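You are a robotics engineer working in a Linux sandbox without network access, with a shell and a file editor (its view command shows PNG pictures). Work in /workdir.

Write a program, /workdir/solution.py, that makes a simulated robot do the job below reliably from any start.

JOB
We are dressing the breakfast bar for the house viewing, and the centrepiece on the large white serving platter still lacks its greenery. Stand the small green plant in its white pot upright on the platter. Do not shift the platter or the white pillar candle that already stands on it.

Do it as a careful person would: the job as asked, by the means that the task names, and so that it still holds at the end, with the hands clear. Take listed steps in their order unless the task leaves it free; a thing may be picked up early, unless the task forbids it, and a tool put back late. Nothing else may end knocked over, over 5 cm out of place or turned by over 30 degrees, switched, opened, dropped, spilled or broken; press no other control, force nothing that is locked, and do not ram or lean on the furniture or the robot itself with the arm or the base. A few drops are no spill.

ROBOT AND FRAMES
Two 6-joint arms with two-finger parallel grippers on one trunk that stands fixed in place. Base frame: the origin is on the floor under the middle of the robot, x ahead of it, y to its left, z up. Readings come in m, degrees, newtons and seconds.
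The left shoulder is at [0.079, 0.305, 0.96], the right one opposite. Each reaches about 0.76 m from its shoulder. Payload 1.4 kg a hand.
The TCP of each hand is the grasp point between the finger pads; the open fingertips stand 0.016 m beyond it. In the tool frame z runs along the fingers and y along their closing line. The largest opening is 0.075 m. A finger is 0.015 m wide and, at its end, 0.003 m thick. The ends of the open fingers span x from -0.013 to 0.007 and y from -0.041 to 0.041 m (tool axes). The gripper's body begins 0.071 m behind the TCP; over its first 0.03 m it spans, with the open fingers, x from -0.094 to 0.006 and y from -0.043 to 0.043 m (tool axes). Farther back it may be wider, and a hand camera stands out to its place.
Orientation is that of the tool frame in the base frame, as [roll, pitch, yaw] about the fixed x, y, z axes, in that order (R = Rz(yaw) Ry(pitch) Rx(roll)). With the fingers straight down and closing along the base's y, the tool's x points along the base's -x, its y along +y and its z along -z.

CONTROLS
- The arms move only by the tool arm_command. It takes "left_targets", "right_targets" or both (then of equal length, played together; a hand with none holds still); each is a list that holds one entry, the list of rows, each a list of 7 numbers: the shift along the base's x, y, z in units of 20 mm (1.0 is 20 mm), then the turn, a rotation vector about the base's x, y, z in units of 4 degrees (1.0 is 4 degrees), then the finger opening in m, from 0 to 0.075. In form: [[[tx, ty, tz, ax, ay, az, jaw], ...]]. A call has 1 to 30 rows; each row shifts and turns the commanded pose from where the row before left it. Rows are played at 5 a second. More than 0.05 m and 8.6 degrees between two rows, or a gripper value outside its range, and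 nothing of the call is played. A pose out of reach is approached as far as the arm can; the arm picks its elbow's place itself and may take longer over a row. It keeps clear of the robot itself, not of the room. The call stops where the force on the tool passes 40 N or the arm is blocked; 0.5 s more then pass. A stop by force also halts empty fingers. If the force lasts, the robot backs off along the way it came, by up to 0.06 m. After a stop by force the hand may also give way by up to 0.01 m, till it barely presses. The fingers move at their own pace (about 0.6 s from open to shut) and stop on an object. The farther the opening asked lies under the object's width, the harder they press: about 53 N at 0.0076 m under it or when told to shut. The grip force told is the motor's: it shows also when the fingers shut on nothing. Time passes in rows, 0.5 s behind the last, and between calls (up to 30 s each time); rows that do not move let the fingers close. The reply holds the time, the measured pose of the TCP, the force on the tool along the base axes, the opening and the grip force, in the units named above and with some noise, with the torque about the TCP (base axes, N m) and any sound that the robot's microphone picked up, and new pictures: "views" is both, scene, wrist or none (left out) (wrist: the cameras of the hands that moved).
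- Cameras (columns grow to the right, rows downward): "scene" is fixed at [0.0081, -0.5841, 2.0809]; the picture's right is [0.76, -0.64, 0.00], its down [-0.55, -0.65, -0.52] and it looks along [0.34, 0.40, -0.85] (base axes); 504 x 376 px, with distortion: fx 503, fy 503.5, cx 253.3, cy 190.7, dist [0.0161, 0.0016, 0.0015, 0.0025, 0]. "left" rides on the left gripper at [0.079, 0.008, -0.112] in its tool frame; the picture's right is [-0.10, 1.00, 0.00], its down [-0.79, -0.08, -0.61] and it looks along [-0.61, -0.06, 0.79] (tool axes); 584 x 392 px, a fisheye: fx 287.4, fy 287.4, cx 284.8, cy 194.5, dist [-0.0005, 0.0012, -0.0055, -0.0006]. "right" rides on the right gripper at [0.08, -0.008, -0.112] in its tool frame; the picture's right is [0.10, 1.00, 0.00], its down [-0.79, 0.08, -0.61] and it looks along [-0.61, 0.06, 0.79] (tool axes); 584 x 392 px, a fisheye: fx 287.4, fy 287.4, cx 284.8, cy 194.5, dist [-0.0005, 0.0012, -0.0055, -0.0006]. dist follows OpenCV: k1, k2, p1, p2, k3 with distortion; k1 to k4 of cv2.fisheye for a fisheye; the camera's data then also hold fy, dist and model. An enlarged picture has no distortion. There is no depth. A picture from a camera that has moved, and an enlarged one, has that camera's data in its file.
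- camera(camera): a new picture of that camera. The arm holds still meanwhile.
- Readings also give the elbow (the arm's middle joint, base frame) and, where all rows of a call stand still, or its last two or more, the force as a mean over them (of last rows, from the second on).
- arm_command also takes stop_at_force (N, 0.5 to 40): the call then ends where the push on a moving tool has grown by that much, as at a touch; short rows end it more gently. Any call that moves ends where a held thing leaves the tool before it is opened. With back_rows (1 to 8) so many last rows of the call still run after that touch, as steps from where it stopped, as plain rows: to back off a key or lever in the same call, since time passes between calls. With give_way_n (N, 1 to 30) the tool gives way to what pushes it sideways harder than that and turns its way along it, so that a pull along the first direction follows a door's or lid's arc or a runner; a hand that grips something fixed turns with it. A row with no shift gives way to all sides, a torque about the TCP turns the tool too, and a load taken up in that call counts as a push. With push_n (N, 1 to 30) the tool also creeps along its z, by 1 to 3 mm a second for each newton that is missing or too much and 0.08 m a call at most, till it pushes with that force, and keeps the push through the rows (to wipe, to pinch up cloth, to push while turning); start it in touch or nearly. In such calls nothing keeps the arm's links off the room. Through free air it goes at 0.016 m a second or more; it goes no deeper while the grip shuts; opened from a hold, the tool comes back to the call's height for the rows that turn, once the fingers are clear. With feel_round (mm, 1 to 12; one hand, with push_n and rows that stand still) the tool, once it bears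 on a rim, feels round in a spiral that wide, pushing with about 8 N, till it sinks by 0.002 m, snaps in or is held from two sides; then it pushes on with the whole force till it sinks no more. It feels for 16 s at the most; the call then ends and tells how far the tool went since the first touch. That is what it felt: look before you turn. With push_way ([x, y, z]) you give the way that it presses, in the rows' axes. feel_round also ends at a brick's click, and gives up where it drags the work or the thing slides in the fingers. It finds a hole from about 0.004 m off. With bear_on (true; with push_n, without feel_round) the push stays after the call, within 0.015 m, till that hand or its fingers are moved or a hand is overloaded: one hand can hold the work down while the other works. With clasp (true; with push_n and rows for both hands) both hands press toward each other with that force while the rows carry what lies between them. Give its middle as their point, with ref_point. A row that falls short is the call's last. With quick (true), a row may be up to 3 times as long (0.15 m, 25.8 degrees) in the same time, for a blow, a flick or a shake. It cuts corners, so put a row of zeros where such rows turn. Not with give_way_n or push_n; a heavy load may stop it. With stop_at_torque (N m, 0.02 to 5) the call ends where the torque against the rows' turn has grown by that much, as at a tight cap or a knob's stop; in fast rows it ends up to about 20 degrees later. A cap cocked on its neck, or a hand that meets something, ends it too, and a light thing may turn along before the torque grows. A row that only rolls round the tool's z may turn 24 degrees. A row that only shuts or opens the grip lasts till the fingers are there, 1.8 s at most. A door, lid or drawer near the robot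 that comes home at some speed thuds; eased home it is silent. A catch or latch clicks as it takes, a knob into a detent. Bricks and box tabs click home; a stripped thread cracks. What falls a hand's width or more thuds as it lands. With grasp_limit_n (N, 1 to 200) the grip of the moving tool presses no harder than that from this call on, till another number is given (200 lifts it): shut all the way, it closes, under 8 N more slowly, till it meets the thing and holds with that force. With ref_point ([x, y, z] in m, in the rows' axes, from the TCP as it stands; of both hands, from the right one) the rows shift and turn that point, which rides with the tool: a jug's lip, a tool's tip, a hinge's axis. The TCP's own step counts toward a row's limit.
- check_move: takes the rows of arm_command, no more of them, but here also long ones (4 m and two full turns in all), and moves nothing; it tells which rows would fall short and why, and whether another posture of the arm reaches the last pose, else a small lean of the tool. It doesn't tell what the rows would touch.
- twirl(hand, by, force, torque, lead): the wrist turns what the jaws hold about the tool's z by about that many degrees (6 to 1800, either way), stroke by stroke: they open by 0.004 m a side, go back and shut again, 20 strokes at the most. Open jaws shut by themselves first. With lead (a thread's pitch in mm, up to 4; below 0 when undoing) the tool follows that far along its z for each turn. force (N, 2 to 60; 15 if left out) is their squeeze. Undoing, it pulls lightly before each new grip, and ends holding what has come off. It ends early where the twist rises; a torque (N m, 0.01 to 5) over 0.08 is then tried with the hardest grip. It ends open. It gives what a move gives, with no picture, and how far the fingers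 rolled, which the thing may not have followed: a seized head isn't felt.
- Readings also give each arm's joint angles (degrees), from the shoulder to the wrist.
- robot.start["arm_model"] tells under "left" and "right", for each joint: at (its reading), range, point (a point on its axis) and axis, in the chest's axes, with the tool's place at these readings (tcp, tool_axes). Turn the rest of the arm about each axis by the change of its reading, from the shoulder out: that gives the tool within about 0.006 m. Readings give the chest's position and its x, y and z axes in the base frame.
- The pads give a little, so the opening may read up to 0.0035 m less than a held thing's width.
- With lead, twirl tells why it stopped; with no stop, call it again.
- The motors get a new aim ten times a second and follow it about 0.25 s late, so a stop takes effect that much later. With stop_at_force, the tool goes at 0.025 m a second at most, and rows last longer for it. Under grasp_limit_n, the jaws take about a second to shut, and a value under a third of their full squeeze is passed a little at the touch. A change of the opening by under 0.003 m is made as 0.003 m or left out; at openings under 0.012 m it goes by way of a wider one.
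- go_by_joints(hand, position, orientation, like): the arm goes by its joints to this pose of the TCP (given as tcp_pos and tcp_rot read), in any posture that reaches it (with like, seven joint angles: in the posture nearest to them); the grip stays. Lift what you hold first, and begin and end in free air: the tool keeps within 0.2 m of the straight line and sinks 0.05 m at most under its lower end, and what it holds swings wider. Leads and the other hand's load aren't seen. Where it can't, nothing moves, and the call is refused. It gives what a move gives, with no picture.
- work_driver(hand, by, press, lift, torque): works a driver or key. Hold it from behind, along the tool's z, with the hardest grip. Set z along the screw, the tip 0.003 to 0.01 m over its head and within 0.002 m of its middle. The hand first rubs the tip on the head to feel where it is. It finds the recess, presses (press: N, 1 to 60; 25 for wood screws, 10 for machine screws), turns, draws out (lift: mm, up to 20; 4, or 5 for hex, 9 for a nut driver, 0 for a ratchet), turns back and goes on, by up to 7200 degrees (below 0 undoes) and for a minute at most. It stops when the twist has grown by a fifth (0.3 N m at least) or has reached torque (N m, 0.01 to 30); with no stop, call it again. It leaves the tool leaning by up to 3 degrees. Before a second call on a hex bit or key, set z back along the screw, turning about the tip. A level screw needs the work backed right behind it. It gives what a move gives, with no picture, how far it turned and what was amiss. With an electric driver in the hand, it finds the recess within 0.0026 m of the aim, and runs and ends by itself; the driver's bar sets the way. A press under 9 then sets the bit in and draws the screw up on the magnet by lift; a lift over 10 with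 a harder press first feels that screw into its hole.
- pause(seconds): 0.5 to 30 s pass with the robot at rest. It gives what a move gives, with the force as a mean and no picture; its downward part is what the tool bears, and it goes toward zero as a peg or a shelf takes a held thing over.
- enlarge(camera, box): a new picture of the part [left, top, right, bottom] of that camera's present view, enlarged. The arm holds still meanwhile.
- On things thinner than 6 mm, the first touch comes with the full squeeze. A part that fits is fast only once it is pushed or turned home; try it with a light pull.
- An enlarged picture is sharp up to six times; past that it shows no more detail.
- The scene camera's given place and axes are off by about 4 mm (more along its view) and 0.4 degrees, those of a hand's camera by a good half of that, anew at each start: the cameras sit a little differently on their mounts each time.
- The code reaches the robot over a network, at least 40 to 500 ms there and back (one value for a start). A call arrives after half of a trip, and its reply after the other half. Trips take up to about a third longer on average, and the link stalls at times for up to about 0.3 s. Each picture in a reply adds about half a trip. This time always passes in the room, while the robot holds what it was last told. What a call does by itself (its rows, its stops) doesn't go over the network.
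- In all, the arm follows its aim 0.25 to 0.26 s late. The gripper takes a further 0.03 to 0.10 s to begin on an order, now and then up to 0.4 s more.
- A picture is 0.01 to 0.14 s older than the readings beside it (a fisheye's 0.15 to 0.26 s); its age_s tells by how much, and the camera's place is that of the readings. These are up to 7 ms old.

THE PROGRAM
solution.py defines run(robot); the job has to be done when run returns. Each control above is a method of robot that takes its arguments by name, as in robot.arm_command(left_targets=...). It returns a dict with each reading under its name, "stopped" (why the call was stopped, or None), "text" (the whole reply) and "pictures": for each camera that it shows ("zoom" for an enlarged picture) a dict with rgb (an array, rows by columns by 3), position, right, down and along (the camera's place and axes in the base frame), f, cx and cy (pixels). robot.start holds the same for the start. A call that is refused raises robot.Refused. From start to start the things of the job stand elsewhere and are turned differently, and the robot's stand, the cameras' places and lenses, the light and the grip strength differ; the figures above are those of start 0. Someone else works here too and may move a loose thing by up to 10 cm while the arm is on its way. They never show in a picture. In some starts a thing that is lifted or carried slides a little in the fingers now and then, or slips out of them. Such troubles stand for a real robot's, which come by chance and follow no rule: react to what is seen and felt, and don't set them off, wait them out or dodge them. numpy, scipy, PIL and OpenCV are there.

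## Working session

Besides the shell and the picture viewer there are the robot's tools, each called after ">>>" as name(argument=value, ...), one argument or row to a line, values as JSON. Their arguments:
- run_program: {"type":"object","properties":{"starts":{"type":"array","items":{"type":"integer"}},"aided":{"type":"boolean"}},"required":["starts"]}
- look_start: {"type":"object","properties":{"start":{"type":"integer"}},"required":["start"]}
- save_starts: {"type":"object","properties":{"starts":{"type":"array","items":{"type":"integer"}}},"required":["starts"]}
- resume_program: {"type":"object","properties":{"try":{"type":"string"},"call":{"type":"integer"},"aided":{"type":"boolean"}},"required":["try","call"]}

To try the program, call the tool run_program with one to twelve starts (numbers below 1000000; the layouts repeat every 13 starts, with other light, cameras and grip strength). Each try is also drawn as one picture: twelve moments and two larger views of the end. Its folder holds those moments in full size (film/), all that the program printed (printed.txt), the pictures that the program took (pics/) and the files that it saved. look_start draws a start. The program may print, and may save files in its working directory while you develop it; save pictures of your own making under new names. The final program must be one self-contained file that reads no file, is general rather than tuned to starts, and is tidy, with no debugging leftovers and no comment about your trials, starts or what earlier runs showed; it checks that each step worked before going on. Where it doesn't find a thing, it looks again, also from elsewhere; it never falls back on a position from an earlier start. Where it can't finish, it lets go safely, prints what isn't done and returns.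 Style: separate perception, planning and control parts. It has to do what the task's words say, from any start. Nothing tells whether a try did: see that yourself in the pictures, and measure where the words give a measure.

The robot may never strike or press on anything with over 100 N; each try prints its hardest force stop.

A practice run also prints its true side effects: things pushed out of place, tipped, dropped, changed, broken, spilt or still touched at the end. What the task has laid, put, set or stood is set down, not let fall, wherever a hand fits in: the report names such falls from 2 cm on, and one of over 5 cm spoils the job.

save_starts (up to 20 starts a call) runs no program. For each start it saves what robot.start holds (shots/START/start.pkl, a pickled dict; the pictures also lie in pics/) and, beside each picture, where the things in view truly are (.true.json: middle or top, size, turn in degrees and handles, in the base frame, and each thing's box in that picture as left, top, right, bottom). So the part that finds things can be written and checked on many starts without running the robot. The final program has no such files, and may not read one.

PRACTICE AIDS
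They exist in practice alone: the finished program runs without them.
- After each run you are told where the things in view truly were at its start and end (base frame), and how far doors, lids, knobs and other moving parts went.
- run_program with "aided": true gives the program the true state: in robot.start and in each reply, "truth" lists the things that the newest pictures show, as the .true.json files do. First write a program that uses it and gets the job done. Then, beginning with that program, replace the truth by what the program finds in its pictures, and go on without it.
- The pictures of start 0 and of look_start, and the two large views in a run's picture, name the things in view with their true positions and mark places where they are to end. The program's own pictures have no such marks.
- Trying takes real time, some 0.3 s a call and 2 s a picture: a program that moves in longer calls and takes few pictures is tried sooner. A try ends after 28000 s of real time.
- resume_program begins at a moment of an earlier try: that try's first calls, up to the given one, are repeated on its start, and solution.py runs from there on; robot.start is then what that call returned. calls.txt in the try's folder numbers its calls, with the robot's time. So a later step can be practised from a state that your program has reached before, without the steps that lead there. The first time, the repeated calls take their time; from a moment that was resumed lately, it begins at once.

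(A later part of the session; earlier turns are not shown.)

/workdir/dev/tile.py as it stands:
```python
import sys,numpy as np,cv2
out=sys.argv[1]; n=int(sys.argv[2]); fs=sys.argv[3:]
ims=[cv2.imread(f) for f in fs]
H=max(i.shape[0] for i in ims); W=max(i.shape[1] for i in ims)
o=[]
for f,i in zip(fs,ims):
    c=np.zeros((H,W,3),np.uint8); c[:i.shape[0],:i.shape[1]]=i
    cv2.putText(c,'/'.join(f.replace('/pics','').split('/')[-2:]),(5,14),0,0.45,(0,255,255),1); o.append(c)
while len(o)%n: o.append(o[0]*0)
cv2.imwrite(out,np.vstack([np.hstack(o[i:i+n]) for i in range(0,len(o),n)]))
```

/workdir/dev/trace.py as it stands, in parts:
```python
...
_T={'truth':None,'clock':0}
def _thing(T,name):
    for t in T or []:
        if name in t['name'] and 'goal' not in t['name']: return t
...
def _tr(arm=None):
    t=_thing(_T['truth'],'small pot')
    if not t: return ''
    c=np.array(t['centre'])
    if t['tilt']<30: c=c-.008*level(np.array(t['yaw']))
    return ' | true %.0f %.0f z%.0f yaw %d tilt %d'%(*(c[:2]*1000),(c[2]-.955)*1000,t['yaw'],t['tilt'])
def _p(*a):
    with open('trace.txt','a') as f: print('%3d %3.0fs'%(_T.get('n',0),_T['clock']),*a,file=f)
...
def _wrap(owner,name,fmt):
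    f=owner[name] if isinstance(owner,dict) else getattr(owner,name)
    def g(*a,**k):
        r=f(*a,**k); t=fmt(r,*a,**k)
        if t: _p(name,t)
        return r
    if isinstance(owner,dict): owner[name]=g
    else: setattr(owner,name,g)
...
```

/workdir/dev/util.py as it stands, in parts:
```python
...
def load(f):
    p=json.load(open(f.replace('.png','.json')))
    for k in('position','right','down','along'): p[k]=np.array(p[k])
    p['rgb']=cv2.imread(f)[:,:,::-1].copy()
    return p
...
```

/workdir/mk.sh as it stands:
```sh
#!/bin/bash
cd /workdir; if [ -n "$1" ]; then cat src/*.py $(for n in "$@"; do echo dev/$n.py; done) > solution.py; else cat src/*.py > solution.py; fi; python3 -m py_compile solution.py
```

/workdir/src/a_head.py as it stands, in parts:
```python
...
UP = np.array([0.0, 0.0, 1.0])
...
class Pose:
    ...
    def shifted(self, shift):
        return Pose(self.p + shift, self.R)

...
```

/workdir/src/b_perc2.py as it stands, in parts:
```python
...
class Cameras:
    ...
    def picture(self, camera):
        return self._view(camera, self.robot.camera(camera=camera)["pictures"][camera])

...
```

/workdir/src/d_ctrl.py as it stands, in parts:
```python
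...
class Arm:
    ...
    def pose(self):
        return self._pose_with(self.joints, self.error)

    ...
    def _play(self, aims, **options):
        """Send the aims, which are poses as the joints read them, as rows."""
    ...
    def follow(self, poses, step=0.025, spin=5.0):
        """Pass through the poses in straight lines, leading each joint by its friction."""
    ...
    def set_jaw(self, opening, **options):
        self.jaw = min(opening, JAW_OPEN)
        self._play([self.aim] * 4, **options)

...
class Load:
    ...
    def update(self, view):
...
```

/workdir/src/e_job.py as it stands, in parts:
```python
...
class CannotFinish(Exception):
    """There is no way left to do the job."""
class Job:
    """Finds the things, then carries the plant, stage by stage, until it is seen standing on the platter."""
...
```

```bash
cd /workdir && cat dev/trace.py dev/lib.py && ls runs | tail -30 && for s in 2 4 5 6 9 12; do echo "=== $s"; cat runs/019_start$s/trace.txt | cut -c1-220; done
```

```text
import pickle
np.set_printoptions(precision=1,suppress=True,linewidth=170)
_T={'truth':None,'clock':0}
def _thing(T,name):
    for t in T or []:
        if name in t['name'] and 'goal' not in t['name']: return t
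class _Spy:
    def __init__(s,r): s._r=r; s.start=r.start; s.Refused=r.Refused; _T['truth']=r.start.get('truth')
    def __getattr__(s,n):
        f=getattr(s._r,n)
        def g(**k):
            r=f(**k); _T['n']=_T.get('n',0)+1
            if 'clock' in r: _T['clock']=r['clock']; _T['r']=r
            if r.get('pictures'): _T['truth']=r.get('truth')
            return r
        return g
def _tr(arm=None):
    t=_thing(_T['truth'],'small pot')
    if not t: return ''
    c=np.array(t['centre'])
    if t['tilt']<30: c=c-.008*level(np.array(t['yaw']))
    return ' | true %.0f %.0f z%.0f yaw %d tilt %d'%(*(c[:2]*1000),(c[2]-.955)*1000,t['yaw'],t['tilt'])
def _p(*a):
    with open('trace.txt','a') as f: print('%3d %3.0fs'%(_T.get('n',0),_T['clock']),*a,file=f)
_pr=print
def print(*a,**k):
    _pr(*a,**k)
    if not k: _p('>>>',*a)
def _pl(p): return '(%.0f %.0f) tilt %.0f/%.0f'%(*(p.at(.055)[:2]*1000),p.tilt,heading_of(p.axis))
def _g(g): return 'lean %.0f h %.0f s %.0f'%(np.degrees(np.arctan2(-g.R[2,2],g.R[0,2])),g.p[2]*1000,-g.p[0]*1000)
def _m(m):
    if not m: return 'none'
    q,sl=m.arm.reach(m.hold); z=m.hold.R[:,2]
    return '%s %s hd %.0f roll %.0f slack %.0f cost %.1f %s'%(m.arm.hand[0],_g(grip_on(m.plant,m.hold)),heading_of(z),np.degrees(np.arcsin(m.hold.R[2,1])),sl,m.cost,_pl(m.plant))
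def _wrap(owner,name,fmt):
    f=owner[name] if isinstance(owner,dict) else getattr(owner,name)
    def g(*a,**k):
        r=f(*a,**k); t=fmt(r,*a,**k)
        if t: _p(name,t)
        return r
    if isinstance(owner,dict): owner[name]=g
    else: setattr(owner,name,g)
_G=globals()
_wrap(_G,'sight_plant',lambda r,v,g,*a,**k:'%.2f %.2f n%d '%(r.score,r.matched,len(g))+_pl(r.thing)+_tr())
_wrap(_G,'sight_platter',lambda r,*a:'%.2f %.2f '%(r.score,r.matched)+str(r.thing.top[:2]*1000))
_wrap(_G,'sight_candle',lambda r,v,p:'%.2f '%r[1]+str((r[0].top-p.top)[:2]*1000))
_wrap(_G,'crown_offset',lambda r,*a:str(None if r is None else r*1000)+_tr())
_wrap(_G,'find_trinkets',lambda r,*a:str([tuple((t.top[:2]*1000).round().astype(int).tolist()) for t in r]))
_wrap(Planner,'pick',lambda r,*a:_m(r))
_wrap(Planner,'put',lambda r,s,arm,g,*a:'[%s] '%_g(g)+_m(r))
_wrap(Arm,'learn',lambda r,a,s:'%s %s'%(np.degrees(a.error[:6]),a.error[6:]*1000))
_wrap(Arm,'set_jaw',lambda r,a,*x,**k:'gap %.1f'%(a.gap*1000))
_lg=Job.let_go
def _let(j):
    if j.engaged and _T['truth']: j.cameras.picture(j.engaged.arm.hand); _p('release',_tr())
    _lg(j)
Job.let_go=_let
_wrap(Arm,'settle',lambda r,a,p,*x:'miss %s %.1f'%((a.pose.p-p.p)*1000,a.pose.gap_to(p)[1])+' F %s'%np.round(_T['r'][a.hand+'_force']))
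def _ov(r,view,outline,pivot,spread,shift,reaches):
    if view._doubt is None: return
    tw=spread@r[0]; Q=turn(tw[3:]); P=pivot+tw[:3]+(outline(pivot+(view.eye-pivot-tw[:3])@Q)[0]-pivot)@Q.T
    im=np.ascontiguousarray(view.rgb[:,:,::-1]).copy()
    for u in view.pixel(P): cv2.circle(im,(int(round(u[0])),int(round(u[1]))),1,(0,0,255),-1)
    _T['k']=_T.get('k',0)+1; cv2.imwrite('ov%03d_%02d.png'%(_T['n'],_T['k']),im)
_wrap(_G,'fit_edges',_ov)
_run=run
def run(robot): _run(_Spy(robot))
import json,pickle,glob,sys,time,os
_src=''.join(open(f).read() for f in sorted(glob.glob('/workdir/src/*.py')))
exec(compile(_src,'src','exec'))
np.set_printoptions(precision=3,suppress=True,linewidth=170)
def loadp(f):
    p=json.load(open(f.replace('.png','.json'))); p['rgb']=cv2.imread(f)[:,:,::-1].copy(); return p
def loadv(f): return View(loadp(f))
def startof(n): return pickle.load(open(f'/workdir/shots/{n}/start.pkl','rb'))
def crop(view,c,half,pts=(),size=300,label=''):
    u=view.pixel(c); k=size/2/(half*view.scale(c)); M=np.array([[k,0,size/2-k*u[0]],[0,k,size/2-k*u[1]]])
    im=cv2.warpAffine(np.ascontiguousarray(view.rgb[:,:,::-1]),M,(size,size),flags=cv2.INTER_CUBIC)
    for P,col in zip(pts,((0,0,255),(255,255,0),(0,255,255))):
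        for a in view.pixel(P)@M[:,:2].T+M[:,2]: cv2.circle(im,(int(round(a[0])),int(round(a[1]))),1,col,-1)
    cv2.putText(im,label,(3,12),0,.4,(0,255,255),1)
    return im
def sheet(ims,n,f='/workdir/dev/t.png'):
    ims=list(ims)
    while len(ims)%n: ims.append(ims[0]*0)
    cv2.imwrite(f,np.vstack([np.hstack(ims[i:i+n]) for i in range(0,len(ims),n)]))
LAY={0:(.641,.074,164,.57,-.17),1:(.669,.183,-171,.57,-.07),2:(.42,.138,-64,.52,-.12),3:(.443,.053,-173,.57,-.22),4:(.488,.301,-138,.57,-.07),5:(.479,.115,0,.57,-.17),6:(.548,.048,170,.52,-.22),7:(.547,.161,84,.57,-.17),8:(.481,.025,-147,.57,-.22),9:(.472,.019,-92,.57,-.27),10:(.433,.135,95,.57,-.12),11:(.515,.202,-106,.57,-.17),12:(.542,.068,-18,.57,-.27)}
class Fake:
    def __init__(s,n): s.start=startof(n)
def world(n):
    x,y,yaw,px,py=LAY[n]; r=Fake(n); arms=[Arm(r,h) for h in HANDS]
    S=Surface(Round(np.array([px,py,RIM_Z]),PLATTER_RADIUS),Round(np.array([px,py-.048,CANDLE_TOP]),CANDLE_RADIUS),(Round(np.array([px+.09,py+.36,TRINKET_TOP]),.019),))
    return arms,S,Plant(np.array([x,y,.9])-.008*level(np.array(yaw)),UP)
def gtxt(g): return 'lean %.0f h %.0f s %.0f'%(np.degrees(np.arctan2(-g.R[2,2],g.R[0,2])),g.p[2]*1000,-g.p[0]*1000)
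def mtxt(m):
    q,sl=m.arm.reach(m.hold); z=m.hold.R[:,2]
    return '%s %s hd %.0f pitch %.0f roll %.0f j6 %.0f slack %.0f cost %.1f at (%.3f %.3f) tilt %.0f/%.0f'%(m.arm.hand[0],gtxt(grip_on(m.plant,m.hold)),heading_of(z),np.degrees(np.arcsin(-z[2])),np.degrees(np.arcsin(m.hold.R[2,1])),np.degrees(q[5]),sl,m.cost,*m.plant.foot[:2],m.plant.tilt,heading_of(m.plant.axis))
013_start24
014_start34
014_start35
014_start38
015_start22
015_start8
016_start0
016_start10
016_start11
016_start13
016_start19
016_start3
016_start4
016_start5
016_start8
016_start9
017_start0
017_start1
017_start5
017_start7
018_start3
018_start7
019_start0
019_start1
019_start12
019_start2
019_start4
019_start5
019_start6
019_start9
=== 2
  1   0s sight_platter 1.00 1.00 [ 523.3 -113.3]
  2   0s sight_platter 1.00 1.00 [ 524. -114.]
  2   0s sight_candle 0.61 [ -2. -50.]
  4   0s sight_plant 0.76 0.97 n32 (421 154) tilt 0/31 | true 416 145 z0 yaw -64 tilt 0
  5   0s find_trinkets [(616, 252), (776, -384), (380, 492)]
  5   0s pick l lean 46 h 42 s 4 hd -92 roll 0 slack 31 cost 8.8 (421 154) tilt 0/31
  9  17s sight_plant 0.73 0.89 n1 (421 152) tilt 0/-19 | true 416 145 z0 yaw -64 tilt 0
  9  17s learn [-0.3  0.1  0.   0.3 -0.1  0.1] [-0.2  3. ]
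  9  17s pick l lean 46 h 42 s 4 hd -92 roll 0 slack 31 cost 8.4 (421 152) tilt 0/-19
 12  20s sight_plant 0.66 0.93 n1 (421 152) tilt 0/-43 | true 416 145 z0 yaw -64 tilt 0
 12  20s learn [-0.4  0.1  0.   0.3 -0.2  0.2] [1.  4.8]
 12  20s pick l lean 46 h 42 s 4 hd -92 roll 0 slack 31 cost 8.2 (421 152) tilt 0/-43
 14  24s crown_offset [0.5 2.4 0. ] | true 416 145 z0 yaw -64 tilt 0
 15  26s settle miss [0.8 0.1 0.7] 0.2 F [ 4.  2. -0.]
 16  29s set_jaw gap 52.9
 17  29s crown_offset [ 2.7 -2.3  0. ] | true 422 144 z0 yaw -66 tilt 0
 17  29s put [lean 43 h 42 s 6] l lean 46 h 44 s 4 hd -96 roll -4 slack 8 cost 1.8 (510 -62) tilt 0/0
 19  34s sight_platter 0.65 0.93 [ 524. -114.]
 19  34s learn [-0.5 -0.1  0.1  0.8 -0.1 -0.1] [0.6 9.4]
 20  34s crown_offset [2.9 1.4 0.4] | true 501 -31 z23 yaw -73 tilt 6
 20  34s put [lean 43 h 42 s 6] l lean 46 h 44 s 4 hd -96 roll -4 slack 8 cost 1.6 (510 -62) tilt 0/0
 22  36s sight_platter 0.52 0.71 [ 524. -114.]
 22  36s learn [-0.5 -0.2  0.1  1.  -0.   0.1] [ 1.5 11. ]
 23  36s crown_offset [2.4 1.8 0.3] | true 508 -73 z15 yaw -73 tilt 5
 23  36s put [lean 42 h 42 s 7] l lean 45 h 44 s 4 hd -96 roll -4 slack 7 cost 1.5 (510 -62) tilt 0/0
 27  41s settle miss [0.6 0.1 3.6] 0.7 F [-14.   5.  -1.]
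 28  41s release  | true 505 -76 z6 yaw -74 tilt 4
 29  44s set_jaw gap 60.0
 30  46s set_jaw gap 75.0
 35  60s crown_offset [  4.  -16.1   0. ] | true 508 -78 z5 yaw -73 tilt 0
 35  60s >>> Done: the plant stands on the platter.
=== 4
  1   0s sight_platter 0.94 0.93 [577.  -70.4]
  2   0s sight_platter 0.94 0.91 [576.3 -69.6]
  2   0s sight_candle 0.78 [ -2. -54.]
  4   0s sight_plant 0.78 0.96 n32 (497 305) tilt 0/-130 | true 494 306 z0 yaw -138 tilt 0
  5   0s find_trinkets [(668, 288)]
  5   0s pick l lean 49 h 38 s 4 hd -72 roll -0 slack 25 cost 9.8 (497 305) tilt 0/-130
 10  20s sight_plant 0.68 0.87 n1 (497 306) tilt 0/-97 | true 494 306 z0 yaw -138 tilt 0
 10  20s learn [ 0.3  0.7  0.3 -1.9  2.3 -1.4] [ 0.  -2.8]
 10  20s pick l lean 49 h 38 s 4 hd -68 roll -0 slack 25 cost 9.6 (497 306) tilt 0/-97
 13  24s sight_plant 0.65 0.90 n1 (497 306) tilt 0/-63 | true 494 306 z0 yaw -138 tilt 0
 13  24s learn [ 0.3  0.6  0.3 -2.2  2.5 -1.2] [-1.9 -2.1]
 13  24s pick l lean 49 h 38 s 4 hd -68 roll 0 slack 25 cost 8.9 (497 306) tilt 0/-63
 15  29s crown_offset [-5.8  3.8  0. ] | true 494 306 z0 yaw -138 tilt 0
 16  31s settle miss [-0.2  0.3 -1.5] 0.2 F [ 0.  0. -1.]
 17  34s set_jaw gap 53.5
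 18  34s crown_offset [-3.9 -5.9  0. ] | true 493 301 z2 yaw -147 tilt 10
 18  34s put [lean 44 h 36 s 9] l lean 47 h 41 s 7 hd -88 roll -4 slack 5 cost 3.1 (556 -20) tilt 0/0
 20  40s sight_platter 0.41 0.87 [576.3 -69.6]
 20  40s learn [ 0.2  0.   0.2 -2.7  2.2 -0.3] [-5.8  0.2]
 21  40s crown_offset [-5.8  6.1 -0.4] | true 537 13 z33 yaw -171 tilt 8
 21  40s put [lean 44 h 36 s 8] l lean 47 h 41 s 7 hd -88 roll -4 slack 6 cost 2.5 (556 -20) tilt 0/0
 23  44s sight_platter 0.58 0.68 [576.3 -69.6]
 23  44s learn [ 0.2 -0.1  0.2 -2.5  2.3 -0. ] [-6.5  0.9]
 24  44s crown_offset [-5.5  5.6 -0.2] | true 546 -22 z14 yaw -172 tilt 9
 24  44s put [lean 44 h 36 s 9] l lean 47 h 41 s 7 hd -88 roll -4 slack 6 cost 2.4 (556 -20) tilt 0/0
 28  49s settle miss [ 1.2 -1.1  2.2] 0.7 F [0. 1. 0.]
 29  49s release  | true 549 -26 z6 yaw -173 tilt 8
 30  52s set_jaw gap 60.4
 31  53s set_jaw gap 74.9
 36  70s crown_offset [-6.4  1.5  1.6] | true 548 -21 z5 yaw -167 tilt 0
 36  70s >>> Done: the plant stands on the platter.
=== 5
  1   0s sight_platter 0.78 0.84 [ 564.9 -178.5]
  2   0s sight_platter 0.82 0.88 [ 564.5 -179.4]
  2   0s sight_candle 0.68 [ -2. -50.]
  4   0s sight_plant 0.72 0.96 n32 (469 106) tilt 0/46 | true 471 115 z0 yaw 0 tilt 0
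  5   0s find_trinkets [(656, 184)]
  5   0s pick r lean 46 h 42 s 4 hd -16 roll 0 slack 7 cost 9.4 (469 106) tilt 0/46
 10  21s sight_plant 0.60 0.82 n1 (468 105) tilt 0/8 | true 471 115 z0 yaw 0 tilt 0
 10  21s learn [-0.  -0.1  0.   1.1  0.9 -1.6] [1.6 1.2]
 10  21s pick r lean 46 h 42 s 4 hd -16 roll 0 slack 8 cost 8.1 (468 105) tilt 0/8
 13  24s sight_plant 0.57 0.81 n1 (468 105) tilt 0/-39 | true 471 115 z0 yaw 0 tilt 0
 13  24s learn [ 0.2  0.   0.   1.1  1.1 -1.9] [0.2 3.4]
 13  24s pick r lean 46 h 42 s 4 hd -16 roll -0 slack 9 cost 7.8 (468 105) tilt 0/-39
 15  28s crown_offset [-1.9  4.5  0. ] | true 471 115 z0 yaw 0 tilt 0
 17  31s settle miss [-1.   1.5  0.3] 0.3 F [2. 2. 2.]
 18  33s set_jaw gap 52.3
 19  33s crown_offset [-0.5  0.3 -0. ] | true 471 110 z0 yaw 2 tilt 0
 19  33s put [lean 45 h 39 s 7] r lean 48 h 41 s 5 hd -48 roll 0 slack 22 cost 1.3 (544 -129) tilt 0/0
 21  38s sight_platter 0.43 0.90 [ 564.5 -179.4]
 21  38s learn [ 0.5 -0.4 -0.3  1.5  2.  -2.8] [-0.7  1.7]
 22  38s crown_offset [-1.7  1.6  0.1] | true 538 -91 z23 yaw -30 tilt 4
 22  38s put [lean 45 h 39 s 7] r lean 48 h 41 s 5 hd -48 roll 0 slack 21 cost 1.3 (544 -129) tilt 0/0
 24  41s sight_platter 0.50 0.72 [ 564.5 -179.4]
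 24  41s learn [ 0.4 -0.5 -0.4  1.5  1.9 -2.9] [-1.2  1.3]
 25  41s crown_offset [-2.   2.1  0.2] | true 547 -125 z12 yaw -31 tilt 4
 25  41s put [lean 45 h 39 s 7] r lean 48 h 41 s 5 hd -48 roll 0 slack 21 cost 1.3 (544 -129) tilt 0/0
 29  47s settle miss [ 1.6 -2.6  5.2] 0.9 F [-4. -3. -0.]
 30  47s release  | true 550 -128 z5 yaw -31 tilt 2
 31  48s set_jaw gap 59.2
 32  50s set_jaw gap 75.0
 37  64s crown_offset [ 4.5 -9.8  0. ] | true 549 -126 z5 yaw -31 tilt 0
 37  64s >>> Done: the plant stands on the platter.
=== 6
  1   0s sight_platter 0.85 0.98 [ 515.  -224.4]
  2   0s sight_platter 0.83 0.98 [ 515.1 -225.4]
  2   0s sight_candle 0.58 [ -4. -50.]
  4   0s sight_plant 0.53 1.00 n32 (553 41) tilt 0/-15 | true 556 47 z0 yaw 170 tilt 0
  5   0s find_trinkets [(608, 132), (764, -496), (392, 428), (420, 348)]
  5   0s pick l lean 49 h 30 s 4 hd 36 roll -0 slack 9 cost 13.4 (553 41) tilt 0/-15
 10  21s sight_plant 0.52 0.84 n1 (553 40) tilt 0/7 | true 556 47 z0 yaw 170 tilt 0
 10  21s learn [-0.2  0.2  0.1 -0.2  0.   0.2] [0.9 0.8]
 10  21s pick l lean 49 h 30 s 4 hd 36 roll -0 slack 9 cost 12.9 (553 40) tilt 0/7
 13  24s sight_plant 0.47 0.73 n1 (553 41) tilt 0/159 | true 556 47 z0 yaw 170 tilt 0
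 13  24s learn [-0.2  0.2  0.1  0.  -0.6 -0.5] [ 1.7 -0.3]
 13  24s pick l lean 49 h 30 s 4 hd 36 roll 0 slack 10 cost 12.3 (553 41) tilt 0/159
 15  29s crown_offset [-11.3  -2.6  -0. ] | true 556 47 z0 yaw 170 tilt 0
 18  34s settle miss [ 1.8 -2.9  4.3] 1.2 F [ 3. -6.  5.]
 19  36s set_jaw gap 44.9
 20  36s crown_offset [-1.9  2.8  0. ] | true 561 52 z0 yaw 168 tilt 0
 20  36s put [lean 45 h 22 s 9] l lean 51 h 25 s 6 hd 28 roll 0 slack 25 cost 9.4 (415 -15) tilt 0/0
 22  41s crown_offset [-3.5  6.3 -0.2] | true 438 6 z4 yaw 159 tilt 17
 22  41s put [lean 40 h 21 s 14] l lean 49 h 29 s 10 hd 28 roll 0 slack 26 cost 10.8 (415 -15) tilt 0/0
 26  48s settle miss [-0.6  1.7  4.4] 1.0 F [-2.  6.  3.]
 27  48s release  | true 429 3 z4 yaw 158 tilt 14
 28  50s set_jaw gap 53.1
 29  51s set_jaw gap 75.0
 32  55s sight_plant 0.58 0.95 n32 (420 -14) tilt 0/41 | true 421 -9 z0 yaw 147 tilt 0
 32  55s pick r lean 46 h 42 s 4 hd -20 roll 0 slack 10 cost 8.4 (420 -14) tilt 0/41
 39  80s sight_plant 0.61 0.81 n1 (419 -16) tilt 0/31 | true 421 -9 z0 yaw 147 tilt 0
 39  80s learn [ 0.3 -0.1 -0.1 -0.2  0.7 -1.2] [1.5 3.7]
 39  80s pick r lean 46 h 42 s 4 hd -20 roll 0 slack 11 cost 7.7 (419 -16) tilt 0/31
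 42  83s sight_plant 0.54 0.83 n1 (419 -16) tilt 0/-11 | true 421 -9 z0 yaw 147 tilt 0
 42  83s learn [ 0.4 -0.  -0.1 -0.2  1.  -1.2] [-0.6  4.1]
 42  83s pick r lean 46 h 42 s 4 hd -20 roll 0 slack 11 cost 7.5 (419 -16) tilt 0/-11
 44  88s crown_offset [-9.5  7.9  0. ] | true 421 -9 z0 yaw 147 tilt 0
 47  92s settle miss [ 0.3 -1.7 -2.7] 0.4 F [-2. -4.  1.]
 48  95s set_jaw gap 52.2
 49  95s crown_offset [-3.9  6.  -0. ] | true 421 -15 z1 yaw 139 tilt 3
 49  95s put [lean 43 h 39 s 6] r lean 49 h 41 s 2 hd -52 roll 0 slack 23 cost 1.7 (508 -172) tilt 0/0
 51  99s sight_platter 0.45 0.82 [ 515.1 -225.4]
 51  99s learn [ 0.4 -0.6 -0.3  0.3  1.8 -2.3] [-5.9  3.4]
 52  99s crown_offset [-0.8  6.6  0.8] | true 512 -143 z32 yaw 113 tilt 4
 52  99s put [lean 39 h 38 s 9] r lean 48 h 42 s 3 hd -52 roll 0 slack 24 cost 2.9 (508 -172) tilt 0/0
 54 102s sight_platter 0.54 0.75 [ 515.1 -225.4]
 54 102s learn [ 0.4 -0.6 -0.2  0.4  1.8 -2.4] [-6.2  3.5]
 55 102s crown_offset [-4.4 11.3  2.1] | true 518 -176 z16 yaw 112 tilt 4
 55 102s put [lean 39 h 38 s 9] r lean 48 h 42 s 3 hd -52 roll 0 slack 24 cost 2.8 (508 -172) tilt 0/0
 57 106s settle miss [ 0.7 -0.6  0.4] 0.7 F [-6. -5. -2.]
 58 106s release  | true 521 -177 z6 yaw 111 tilt 3
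 59 108s set_jaw gap 55.7
 60 110s set_jaw gap 74.7
 65 125s crown_offset [ 4.4 -4.2  0. ] | true 520 -176 z5 yaw 111 tilt 0
 65 125s >>> Done: the plant stands on the platter.
=== 9
  1   0s sight_platter 0.95 0.93 [ 564.2 -248.4]
  2   0s sight_platter 0.96 0.92 [ 562.8 -247.4]
  2   0s sight_candle 0.75 [  0. -46.]
  4   0s sight_plant 0.77 0.84 n32 (467 41) tilt 0/-76 | true 472 27 z0 yaw -92 tilt 0
  5   0s find_trinkets [(652, 104), (776, 460)]
  5   0s pick r lean 46 h 42 s 4 hd -24 roll -0 slack 15 cost 9.1 (467 41) tilt 0/-76
 10  21s sight_plant 0.51 0.59 n1 (465 37) tilt 0/-118 | true 472 27 z0 yaw -92 tilt 0
 10  21s learn [ 0.7 -0.  -0.2 -2.6 -2.  -1.3] [3.4 8.9]
 10  21s pick r lean 46 h 42 s 4 hd -24 roll -0 slack 15 cost 8.5 (465 37) tilt 0/-118
 13  26s sight_plant 0.56 0.78 n1 (466 36) tilt 0/-99 | true 472 27 z0 yaw -92 tilt 0
 13  26s learn [ 1.   0.1 -0.1 -2.3 -1.8 -2. ] [-0.3 11.4]
 13  26s pick r lean 46 h 42 s 4 hd -24 roll -0 slack 15 cost 8.3 (466 36) tilt 0/-99
 16  29s sight_plant 0.51 0.85 n1 (467 36) tilt 0/-87 | true 472 27 z0 yaw -92 tilt 0
 16  29s learn [ 1.2  0.1 -0.1 -2.3 -1.6 -2.1] [-3.1 12. ]
 16  29s pick r lean 46 h 42 s 4 hd -24 roll -0 slack 15 cost 8.1 (467 36) tilt 0/-87
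 18  33s crown_offset [-3.1  1.2  0. ] | true 472 27 z0 yaw -92 tilt 0
 19  35s settle miss [ 0.5 -0.2 -1.1] 0.1 F [1. 2. 1.]
 20  37s set_jaw gap 53.7
 21  37s crown_offset [ 0.2 -2.1  0. ] | true 471 22 z0 yaw -91 tilt 1
 21  37s put [lean 44 h 40 s 6] r lean 47 h 41 s 4 hd -56 roll 0 slack 22 cost 1.9 (542 -197) tilt 0/0
 23  42s sight_platter 0.46 1.00 [ 562.8 -247.4]
 23  42s learn [ 1.1 -0.5 -0.3 -0.9 -0.7 -2. ] [-10.6  20.8]
 24  42s crown_offset [-3.4  1.7  0.1] | true 533 -182 z32 yaw -123 tilt 4
 24  42s put [lean 44 h 40 s 6] r lean 47 h 41 s 4 hd -56 roll 0 slack 20 cost 1.8 (549 -195) tilt 0/0
 26  45s sight_platter 0.70 0.73 [ 562.8 -247.4]
 26  45s learn [ 1.  -0.6 -0.3 -1.1 -0.4 -2.5] [-13.2  19.6]
 27  45s crown_offset [-3.3  1.4 -0.1] | true 552 -221 z56 yaw -123 tilt 8
 27  45s put [lean 44 h 40 s 6] r lean 47 h 41 s 4 hd -56 roll 0 slack 21 cost 1.7 (549 -195) tilt 0/0
 31  52s settle miss [ 1.4 -1.5  6.7] 1.4 F [0. 1. 2.]
 32  52s release  | true 559 -221 z5 yaw -123 tilt 2
 33  54s set_jaw gap 60.5
 34  55s set_jaw gap 74.6
 39  68s crown_offset [-3.  -2.6  2.1] | true 559 -220 z5 yaw -123 tilt 0
 39  68s >>> Done: the plant stands on the platter.
=== 12
  1   0s sight_platter 0.75 0.86 [ 567.7 -270.6]
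  2   0s sight_platter 0.83 0.88 [ 567.9 -271.4]
  2   0s sight_candle 0.62 [ -4. -48.]
  4   0s sight_plant 0.60 0.87 n32 (535 69) tilt 0/36 | true 534 70 z0 yaw -18 tilt 0
  5   0s find_trinkets [(656, 92), (816, -548)]
  5   0s pick r lean 49 h 38 s 4 hd -14 roll -5 slack 4 cost 11.0 (535 69) tilt 0/36
 10  24s sight_plant 0.60 0.77 n1 (535 69) tilt 0/14 | true 534 70 z0 yaw -18 tilt 0
 10  24s learn [-0.   0.4  0.2 -0.3  0.2  0.9] [-1.3 -1.2]
 10  24s pick r lean 49 h 38 s 4 hd -14 roll -5 slack 3 cost 10.3 (535 69) tilt 0/14
 13  29s sight_plant 0.47 0.63 n1 (536 69) tilt 0/16 | true 534 70 z0 yaw -18 tilt 0
 13  29s learn [ 0.1  0.4  0.2 -0.4  0.2  1. ] [-3.5 -0.6]
 13  29s pick r lean 49 h 38 s 4 hd -14 roll -5 slack 2 cost 10.2 (536 69) tilt 0/16
 15  34s crown_offset [-6.2  2.5  0. ] | true 534 70 z0 yaw -18 tilt 0
 18  40s settle miss [0.4 1.9 4.8] 0.6 F [-2. -1. -0.]
 19  43s set_jaw gap 53.6
 20  43s crown_offset [-0.4  2.   0.2] | true 535 63 z0 yaw -11 tilt 2
 20  43s put [lean 45 h 42 s 7] r lean 48 h 43 s 5 hd -56 roll 0 slack 16 cost 1.0 (568 -217) tilt 0/0
 22  49s sight_platter 0.38 0.80 [ 567.9 -271.4]
 22  49s learn [ 0.3  0.3  0.1 -0.3  0.5  1.1] [-3.1 -0.2]
 23  49s crown_offset [-2.5  4.9  0.4] | true 568 -185 z25 yaw -47 tilt 3
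 23  49s put [lean 45 h 42 s 8] r lean 48 h 43 s 6 hd -56 roll 0 slack 16 cost 0.9 (568 -217) tilt 0/0
 25  53s sight_platter 0.52 0.70 [ 567.9 -271.4]
 25  53s learn [ 0.2  0.2 -0.  -0.4  0.5  1.1] [-3.4 -0.6]
 26  53s crown_offset [-3.3  6.9  0.5] | true 567 -218 z15 yaw -47 tilt 3
 26  53s put [lean 45 h 42 s 7] r lean 48 h 43 s 5 hd -56 roll 0 slack 16 cost 0.7 (568 -217) tilt 0/0
 28  58s settle miss [ 0.7  0.1 -0. ] 0.3 F [-4. -2.  0.]
 29  58s release  | true 569 -219 z6 yaw -47 tilt 5
 30  60s set_jaw gap 60.4
 31  62s set_jaw gap 74.5
 36  77s crown_offset [-1.5 -9.7 -0. ] | true 566 -220 z5 yaw -47 tilt 0
 36  77s >>> Done: the plant stands on the platter.
```

```bash
cd /workdir && cut -c1-200 runs/019_start1/trace.txt | head -60; ls runs/019_start1/pics | grep png | tr '\n' ' '; cat runs/019_start1/printed.txt | head -40
```

```text
  1   0s sight_platter 0.80 1.00 [565.4 -67.8]
  2   0s sight_platter 0.77 0.98 [566.7 -68.8]
  2   0s sight_candle 0.56 [ -2. -50.]
  4   0s sight_plant 0.52 0.98 n32 (672 186) tilt 0/-142 | true 677 184 z0 yaw -171 tilt 0
  5   0s find_trinkets [(652, 292), (816, -332)]
  5   0s pick l lean 49 h 41 s 4 hd -57 roll -10 slack 3 cost 15.9 (672 186) tilt 0/-142
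 10  20s sight_plant 0.61 0.94 n1 (672 187) tilt 0/-80 | true 677 184 z0 yaw -171 tilt 0
 10  20s learn [ 0.2  0.3  0.2  0.5  0.9 -0.4] [-1.2 -0.8]
 10  20s pick l lean 49 h 41 s 4 hd -57 roll -10 slack 3 cost 14.9 (672 187) tilt 0/-80
 13  22s sight_plant 0.60 0.96 n1 (672 187) tilt 0/-4 | true 677 184 z0 yaw -171 tilt 0
 13  22s learn [ 0.1  0.3  0.2  0.4  0.9 -0.5] [-1.1 -0.3]
 13  22s pick l lean 49 h 41 s 4 hd -57 roll -10 slack 3 cost 14.8 (672 187) tilt 0/-4
 15  26s crown_offset [-13.1   0.3   0. ] | true 677 184 z0 yaw -171 tilt 0
 16  28s settle miss [0.3 1.1 0.3] 0.3 F [-8.  0. -0.]
 17  30s set_jaw gap 54.3
 18  30s crown_offset [-2.6 -3.  -0.7] | true 673 180 z0 yaw -154 tilt 1
 18  30s put [lean 45 h 39 s 8] l lean 48 h 41 s 6 hd -88 roll -4 slack 6 cost 1.8 (560 -15) tilt 0/0
 20  35s sight_platter 0.59 0.87 [566.7 -68.8]
 20  35s learn [ 0.2 -0.2 -0.   1.   1.1 -0.6] [-0.9  3.1]
 21  35s crown_offset [-5.1 -7.4 -1.1] | true 549 14 z17 yaw 180 tilt 36
 21  35s put [lean 37 h 38 s 14] l lean 46 h 43 s 7 hd -88 roll -4 slack 6 cost 4.2 (560 -15) tilt 0/0
 23  38s sight_platter 0.70 0.72 [566.7 -68.8]
 23  38s learn [ 0.2 -0.2 -0.1  1.1  1.2 -0.6] [-0.7  3.8]
 24  38s crown_offset [-4.7  5.2 -0.1] | true 551 -20 z51 yaw 180 tilt 33
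 24  38s put [lean 37 h 38 s 14] l lean 46 h 43 s 7 hd -88 roll -4 slack 6 cost 4.0 (560 -15) tilt 0/0
 28  45s settle miss [ 1.3 -3.1  6.5] 1.9 F [0. 1. 3.]
 29  45s release  | true 554 -26 z5 yaw 179 tilt 33
 30  46s set_jaw gap 61.2
 31  48s set_jaw gap 75.0
 36  63s crown_offset [-41.8 -56.5   0. ] | true 554 -28 z-16 yaw -172 tilt 70
 38  63s sight_plant 0.31 0.38 n32 (484 -52) tilt 83/-16 | true 554 -28 z-16 yaw -172 tilt 70
 40  63s sight_plant 0.26 0.36 n32 (490 -41) tilt 82/-40 | true 554 -28 z-16 yaw -172 tilt 70
 44  72s sight_plant 0.40 0.55 n32 (528 -1) tilt 83/-120 | true 554 -28 z-16 yaw -172 tilt 70
 52  94s sight_plant 0.27 0.57 n32 (585 -43) tilt 71/-168 | true 554 -28 z-16 yaw -172 tilt 70
 55 101s sight_plant 0.56 0.94 n32 (549 -49) tilt 72/-155 | true 554 -28 z-16 yaw -172 tilt 70
 55 101s pick l lean 46 h 42 s 4 hd -11 roll -32 slack 12 cost 12.5 (549 -49) tilt 72/-155
 62 123s sight_plant 0.30 0.55 n5 (555 -43) tilt 70/177 | true 554 -28 z-16 yaw -172 tilt 70
 62 123s >>> Trying again: the plant is not where it was seen.
 64 123s sight_plant 0.36 0.90 n32 (550 -35) tilt 78/-106 | true 554 -28 z-16 yaw -172 tilt 70
 69 136s sight_plant 0.30 0.37 n32 (485 -52) tilt 83/-16 | true 554 -28 z-16 yaw -172 tilt 70
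 73 144s sight_plant 0.37 0.72 n32 (520 8) tilt 82/-115 | true 554 -28 z-16 yaw -172 tilt 70
 81 166s sight_plant 0.27 0.38 n32 (478 -81) tilt 67/9 | true 554 -28 z-16 yaw -172 tilt 70
 84 173s sight_plant 0.57 0.93 n32 (543 -37) tilt 74/-106 | true 554 -28 z-16 yaw -172 tilt 70
 84 173s pick r lean 49 h 38 s 4 hd 52 roll -19 slack 24 cost 8.6 (543 -37) tilt 74/-106
 87 180s sight_plant 0.38 0.84 n5 (542 -37) tilt 74/-108 | true 554 -28 z-16 yaw -172 tilt 70
 87 180s learn [ 0.1  0.1  0.1  0.5 -0.6  0.3] [-1.3  0.1]
 87 180s pick r lean 49 h 38 s 4 hd 49 roll -19 slack 22 cost 8.6 (542 -37) tilt 74/-108
 90 184s sight_plant 0.28 0.23 n5 (545 -37) tilt 75/-116 | true 554 -28 z-16 yaw -172 tilt 70
 90 184s >>> Trying again: the plant is not where it was seen.
 92 184s sight_plant 0.44 0.51 n32 (555 -15) tilt 80/-112 | true 554 -28 z-16 yaw -172 tilt 70
 93 184s sight_plant 0.28 0.37 n32 (548 -37) tilt 77/-118 | true 554 -28 z-16 yaw -172 tilt 70
 97 199s sight_plant 0.30 0.37 n32 (491 -39) tilt 82/-40 | true 554 -28 z-16 yaw -172 tilt 70
101 207s sight_plant 0.42 0.68 n32 (525 -0) tilt 82/-109 | true 554 -28 z-16 yaw -172 tilt 70
101 207s pick r lean 49 h 38 s 4 hd 55 roll -16 slack 27 cost 8.7 (525 -0) tilt 82/-109
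107 227s sight_plant 0.22 0.25 n5 (534 -15) tilt 82/-105 | true 554 -28 z-16 yaw -172 tilt 70
107 227s >>> Trying again: the plant is not where it was seen.
109 227s sight_plant 0.34 0.51 n32 (554 -34) tilt 73/-141 | true 554 -28 z-16 yaw -172 tilt 70
114 240s sight_plant 0.32 0.38 n32 (484 -52) tilt 83/-16 | true 554 -28 z-16 yaw -172 tilt 70
118 248s sight_plant 0.42 0.75 n32 (521 -0) tilt 82/-110 | true 554 -28 z-16 yaw -172 tilt 70
126 270s sight_plant 0.31 0.42 n32 (479 -64) tilt 68/5 | true 554 -28 z-16 yaw -172 tilt 70
000_left.png 000_right.png 000_scene.png 001_scene.png 002_zoom.png 003_scene.png 004_zoom.png 005_scene.png 011_left.png 012_zoom.png 015_left.png 016_zoom.png 018_left.png 022_left.png 025_left.png 026_left.png 028_left.png 029_left.png 035_left.png 044_scene.png 045_zoom.png 046_scene.png 047_zoom.png 048_scene.png 049_zoom.png 053_left.png 054_zoom.png 057_left.png 064_right.png 065_zoom.png 068_right.png 069_zoom.png 077_left.png 078_zoom.png 079_scene.png 080_zoom.png 081_left.png 085_scene.png 086_zoom.png 090_left.png 091_zoom.png 093_left.png 099_right.png 101_zoom.png 103_right.png 104_zoom.png 107_right.png 108_zoom.png 110_right.png 111_zoom.png 112_scene.png 113_zoom.png 114_right.png 118_scene.png 119_zoom.png 122_left.png 123_zoom.png 129_right.png 131_zoom.png 132_scene.png 133_zoom.png 134_right.png 137_scene.png 138_zoom.png 141_left.png 142_zoom.png 145_left.png 151_right.png 152_zoom.png 154_right.png 155_zoom.png 162_left.png 163_zoom.png 166_left.png 167_zoom.png 168_scene.png 169_zoom.png 170_left.png 173_scene.png 174_zoom.png 177_left.png 178_zoom.png 184_right.png 185_zoom.png 186_scene.png 187_zoom.png 188_right.png 191_scene.png 192_zoom.png 195_left.png 196_zoom.png 202_right.png 203_zoom.png 204_scene.png 205_zoom.png 206_right.png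 209_scene.png 210_zoom.png 213_left.png 214_zoom.png 216_left.png 222_right.png 223_zoom.png 225_right.png 226_zoom.png 229_right.png 230_zoom.png 232_right.png 233_zoom.png 235_right.png 240_right.png 242_right.png 243_right.png 246_right.png 247_right.png 252_right.png 258_scene.png 259_zoom.png Trying again: the plant is not where it was seen.
Trying again: the plant is not where it was seen.
Trying again: the plant is not where it was seen.
Trying again: the plant is not where it was seen.
Trying again: the plant is not where it was seen.
Trying again: the plant is not where it was seen.
Done: the plant stands on the platter.
```

```bash
cd /workdir/runs/019_start1/pics && python3 ../../../dev/tile.py /workdir/dev/t.png 2 018_left.png 022_left.png 025_left.png 026_left.png 029_left.png 035_left.png; cat 022_left.json | head -c 900; ls ../; ls | grep true | head
```

```text
{"position": [0.6331, 0.1912, 1.0779], "right": [-0.9195, -0.3071, -0.2456], "down": [-0.3019, 0.9515, -0.0592], "along": [0.2518, 0.0196, -0.9676], "f": 287.4, "cx": 284.8, "cy": 194.5, "fy": 287.4, "dist": [-0.0005, 0.0012, -0.0055, -0.0006], "model": "fisheye", "age_s": 0.234}calls.txt
film
film.png
ov010_01.png
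ov013_02.png
ov020_03.png
ov023_04.png
ov044_05.png
ov044_06.png
ov044_07.png
ov052_08.png
ov052_09.png
ov052_10.png
ov055_11.png
ov055_12.png
ov055_13.png
ov062_14.png
ov062_15.png
ov062_16.png
ov073_17.png
ov073_18.png
ov073_19.png
ov081_20.png
ov081_21.png
ov081_22.png
ov084_23.png
ov084_24.png
ov084_25.png
ov087_26.png
ov087_27.png
ov087_28.png
ov090_29.png
ov090_30.png
ov090_31.png
ov093_32.png
ov093_33.png
ov093_34.png
ov101_35.png
ov101_36.png
ov101_37.png
ov107_38.png
ov107_39.png
ov107_40.png
ov118_41.png
ov118_42.png
ov118_43.png
ov126_44.png
ov126_45.png
ov126_46.png
ov129_47.png
ov129_48.png
ov129_49.png
ov136_50.png
ov139_51.png
ov139_52.png
ov139_53.png
ov142_54.png
ov142_55.png
ov142_56.png
ov150_57.png
ov150_58.png
ov150_59.png
ov156_60.png
ov156_61.png
ov156_62.png
ov167_63.png
ov167_64.png
ov167_65.png
ov173_66.png
ov173_67.png
ov173_68.png
ov184_69.png
ov184_70.png
ov184_71.png
ov192_72.png
ov192_73.png
ov192_74.png
ov195_75.png
ov195_76.png
ov195_77.png
ov198_78.png
ov198_79.png
ov198_80.png
ov201_81.png
ov201_82.png
ov201_83.png
ov210_84.png
ov213_85.png
pics
printed.txt
solution.py
trace.txt
```

View /workdir/dev/t.png

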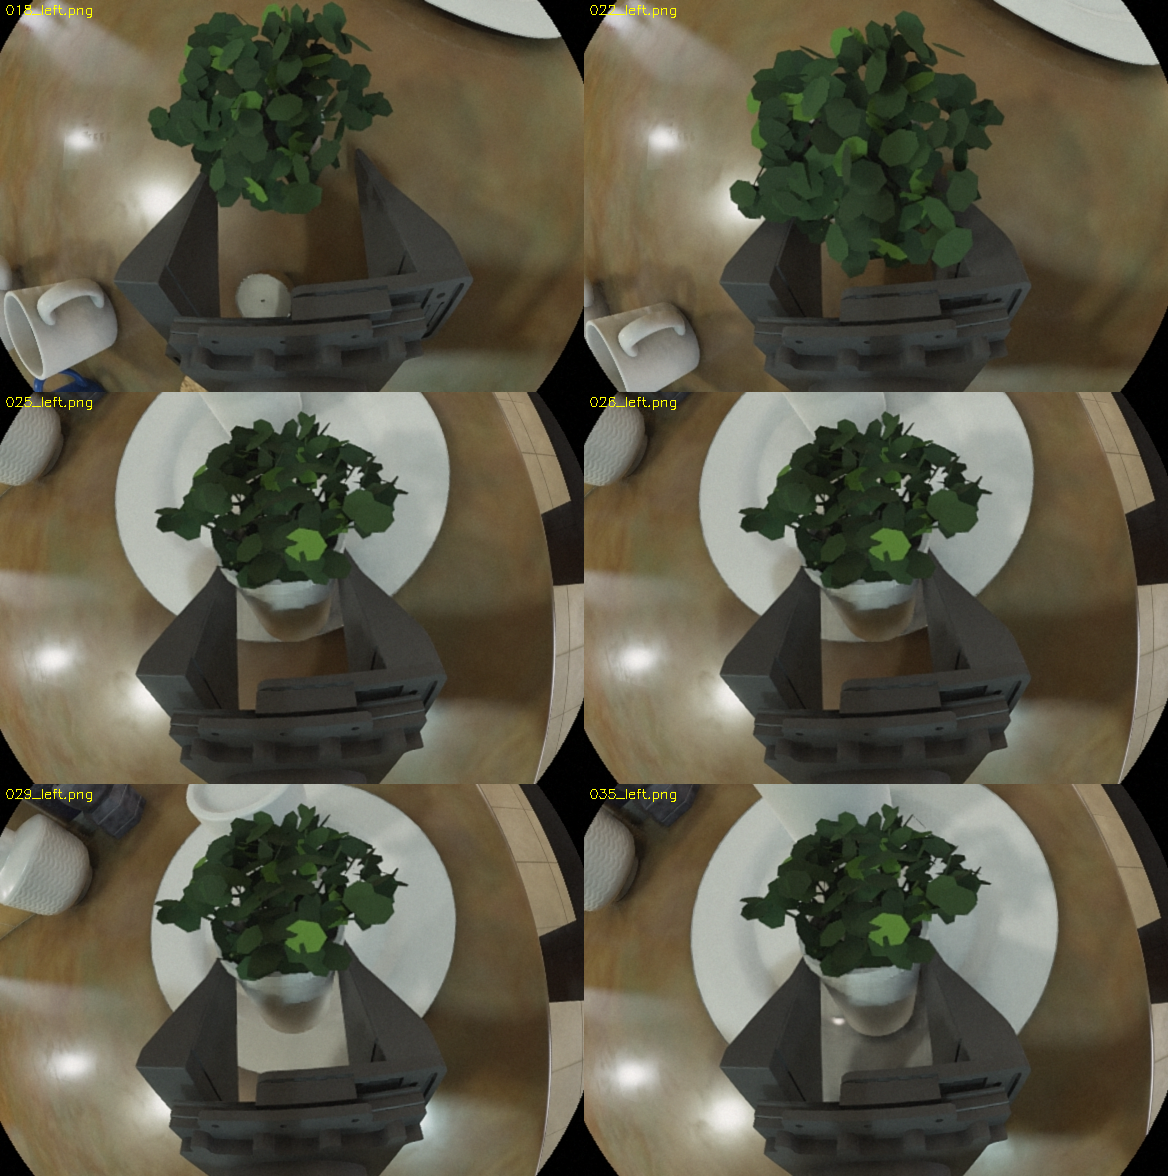

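```bash
cd /workdir/runs/019_start1 && head -40 calls.txt | cut -c1-260; cat ../../dev/xbase.py
```

```text
1 0.1 s camera
2 0.5 s enlarge
3 0.8 s camera
4 0.9 s enlarge
5 2.1 s camera
6 9.3 s arm_command
7 16.0 s arm_command
8 20.0 s arm_command
9 20.1 s camera
10 20.3 s enlarge
11 22.3 s arm_command
12 22.4 s camera
13 22.6 s enlarge
14 26.3 s arm_command
15 26.4 s camera
16 28.1 s arm_command
17 30.3 s arm_command
18 30.4 s camera
19 35.3 s arm_command
20 35.4 s camera
21 35.7 s camera
22 38.2 s arm_command
23 38.4 s camera
24 38.6 s camera
25 40.9 s arm_command
26 42.1 s arm_command
27 43.4 s arm_command
28 44.6 s arm_command
29 44.6 s camera
30 46.3 s arm_command
31 47.9 s arm_command
32 51.9 s arm_command
33 58.6 s arm_command
34 62.8 s arm_command
35 62.9 s camera
36 63.0 s enlarge
37 63.2 s camera
38 63.3 s enlarge
39 64.2 s camera
40 64.3 s enlarge

import pickle
np.set_printoptions(precision=1,suppress=True,linewidth=170)
def thing(r,name):
    for t in r.get('truth',[]):
        if name in t['name'] and 'goal' not in t['name']: return t
def axis_of(t): return np.array([*t['centre'][:2],.9])-.008*level(np.array(t['yaw']))
def surf(s):
    p=thing(s,'platter')['centre']; c=thing(s,'candle')['centre']
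    return Surface(Round(at_height(p,RIM_Z),PLATTER_RADIUS),Round(at_height(c,CANDLE_TOP),CANDLE_RADIUS),(Round(np.array([p[0]+.09,p[1]+.36,TRINKET_TOP]),.019),))
def wlook(a,plant,size=.06,reach=.022):
    r=a.robot.camera(camera=a.hand); v=a.view(r['pictures'][a.hand]); c=plant.at(.03); u=v.pixel(c); h=size*v.scale(c)
    t=thing(r,'small pot')
    if t and t['tilt']>10: print('TIPPED',t['centre']); return None
    z=a.robot.enlarge(camera=a.hand,box=[int(max(0,u[0]-h)),int(max(0,u[1]-h)),int(min(584,u[0]+h)),int(min(392,u[1]+h))])
    s=sight_plant(a.view(z['pictures']['zoom']),[plant],reach,depths=(-.012,0,.012)); a.learn(s)
    print('  look %.2f %.2f'%(s.score,s.matched),(s.thing.foot-plant.foot)*1000,'off',np.degrees(a.error[:6]),a.error[6:]*1000)
    return s.thing
def szoom(robot,P,size=.11):
    v=View(robot.start['pictures']['scene']); u=v.pixel(P); h=size*v.scale(P)
    return robot.enlarge(camera='scene',box=[int(max(0,u[0]-h*1.34)),int(max(0,u[1]-h)),int(min(504,u[0]+h*1.34)),int(min(376,u[1]+h))])
def rel(a,tag,goal=None):
    t=thing(a.robot.camera(camera=a.hand),'small pot'); P=a.pose; f=unit(P.R[:,2]*[1,1,0])
    s='%-6s'%tag+' h %.0f gap %.1f'%((P.p[2]-.9)*1000,a.gap*1000)
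    if goal is not None: s+=' miss %s %.1f'%((P.p-goal.p)*1000,P.gap_to(goal)[1])
    if t:
        c=np.array(t['centre'])-.008*level(np.array(t['yaw']))
        s+=' | mid fwd %.0f lat %.0f z %.0f yaw %d tilt %d'%((c-P.p)@f*1000,(c-P.p)@np.cross(UP,f)*1000,(c[2]-.955)*1000,t['yaw'],t['tilt'])
    print(s)
class P0(Planner):
    def __init__(s,arms,surface): s.arms,s.surface=arms,surface
```

```bash
cd /workdir && cat >> dev/trace.py <<'EOF'
def _vd(v): return dict(rgb=v.rgb,position=v.eye,right=v.axes[0],down=v.axes[1],along=v.axes[2],f=v.focal[0],fy=v.focal[1],cx=v.centre[0],cy=v.centre[1],dist=v.dist,model='fisheye' if v.fisheye else None)
_D=[]
def _dump(kind,**k):
    _D.append(dict(kind=kind,n=_T.get('n',0),truth=_thing(_T['truth'],'small pot'),**k))
    with open('dump.pkl','ab') as f: pickle.dump(_D[-1],f)
_wrap(_G,'crown_offset',lambda r,v,p:_dump('crown',view=_vd(v),foot=p.foot,axis=p.axis))
_wrap(Load,'__init__',lambda r,l,a,p,*x:_dump('load',tool=(a.pose.p,a.pose.R),foot=p.foot,axis=p.axis,gap=a.gap))
_wrap(Load,'update',lambda r,l,v:_dump('held',view=_vd(v),tool=(l.arm.pose.p,l.arm.pose.R),grip=(l.grip.p,l.grip.R),gap=l.arm.gap) or 'gap %.1f'%(l.arm.gap*1000))
EOF
cat > dev/loosen.py <<'EOF'
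def _pd(job,load):
    arm=load.arm
    load.update(job.cameras.picture(arm.hand))
    arm.follow([arm.pose.shifted(0.03*UP)],step=0.01)
    load.update(job.cameras.picture(arm.hand)); _p('lifted',_tr())
    for f in (10,5,3,2,1):
        arm.set_jaw(0.0,grasp_limit_n=f)
        load.update(job.cameras.picture(arm.hand)); _p('force',f,_tr())
    for k in range(3):
        if not arm.holds_pot: break
        arm.jaw=arm.gap+0.003+.001*k; arm._play([arm.aim]); arm.set_jaw(0.0,grasp_limit_n=35)
        load.update(job.cameras.picture(arm.hand)); _p('blip',k,_tr())
    raise CannotFinish('test')
Job.put_down=_pd
Job.let_go=Job.park=lambda *a,**k:None
EOF
./mk.sh trace loosen
```

```text
(no output)
```

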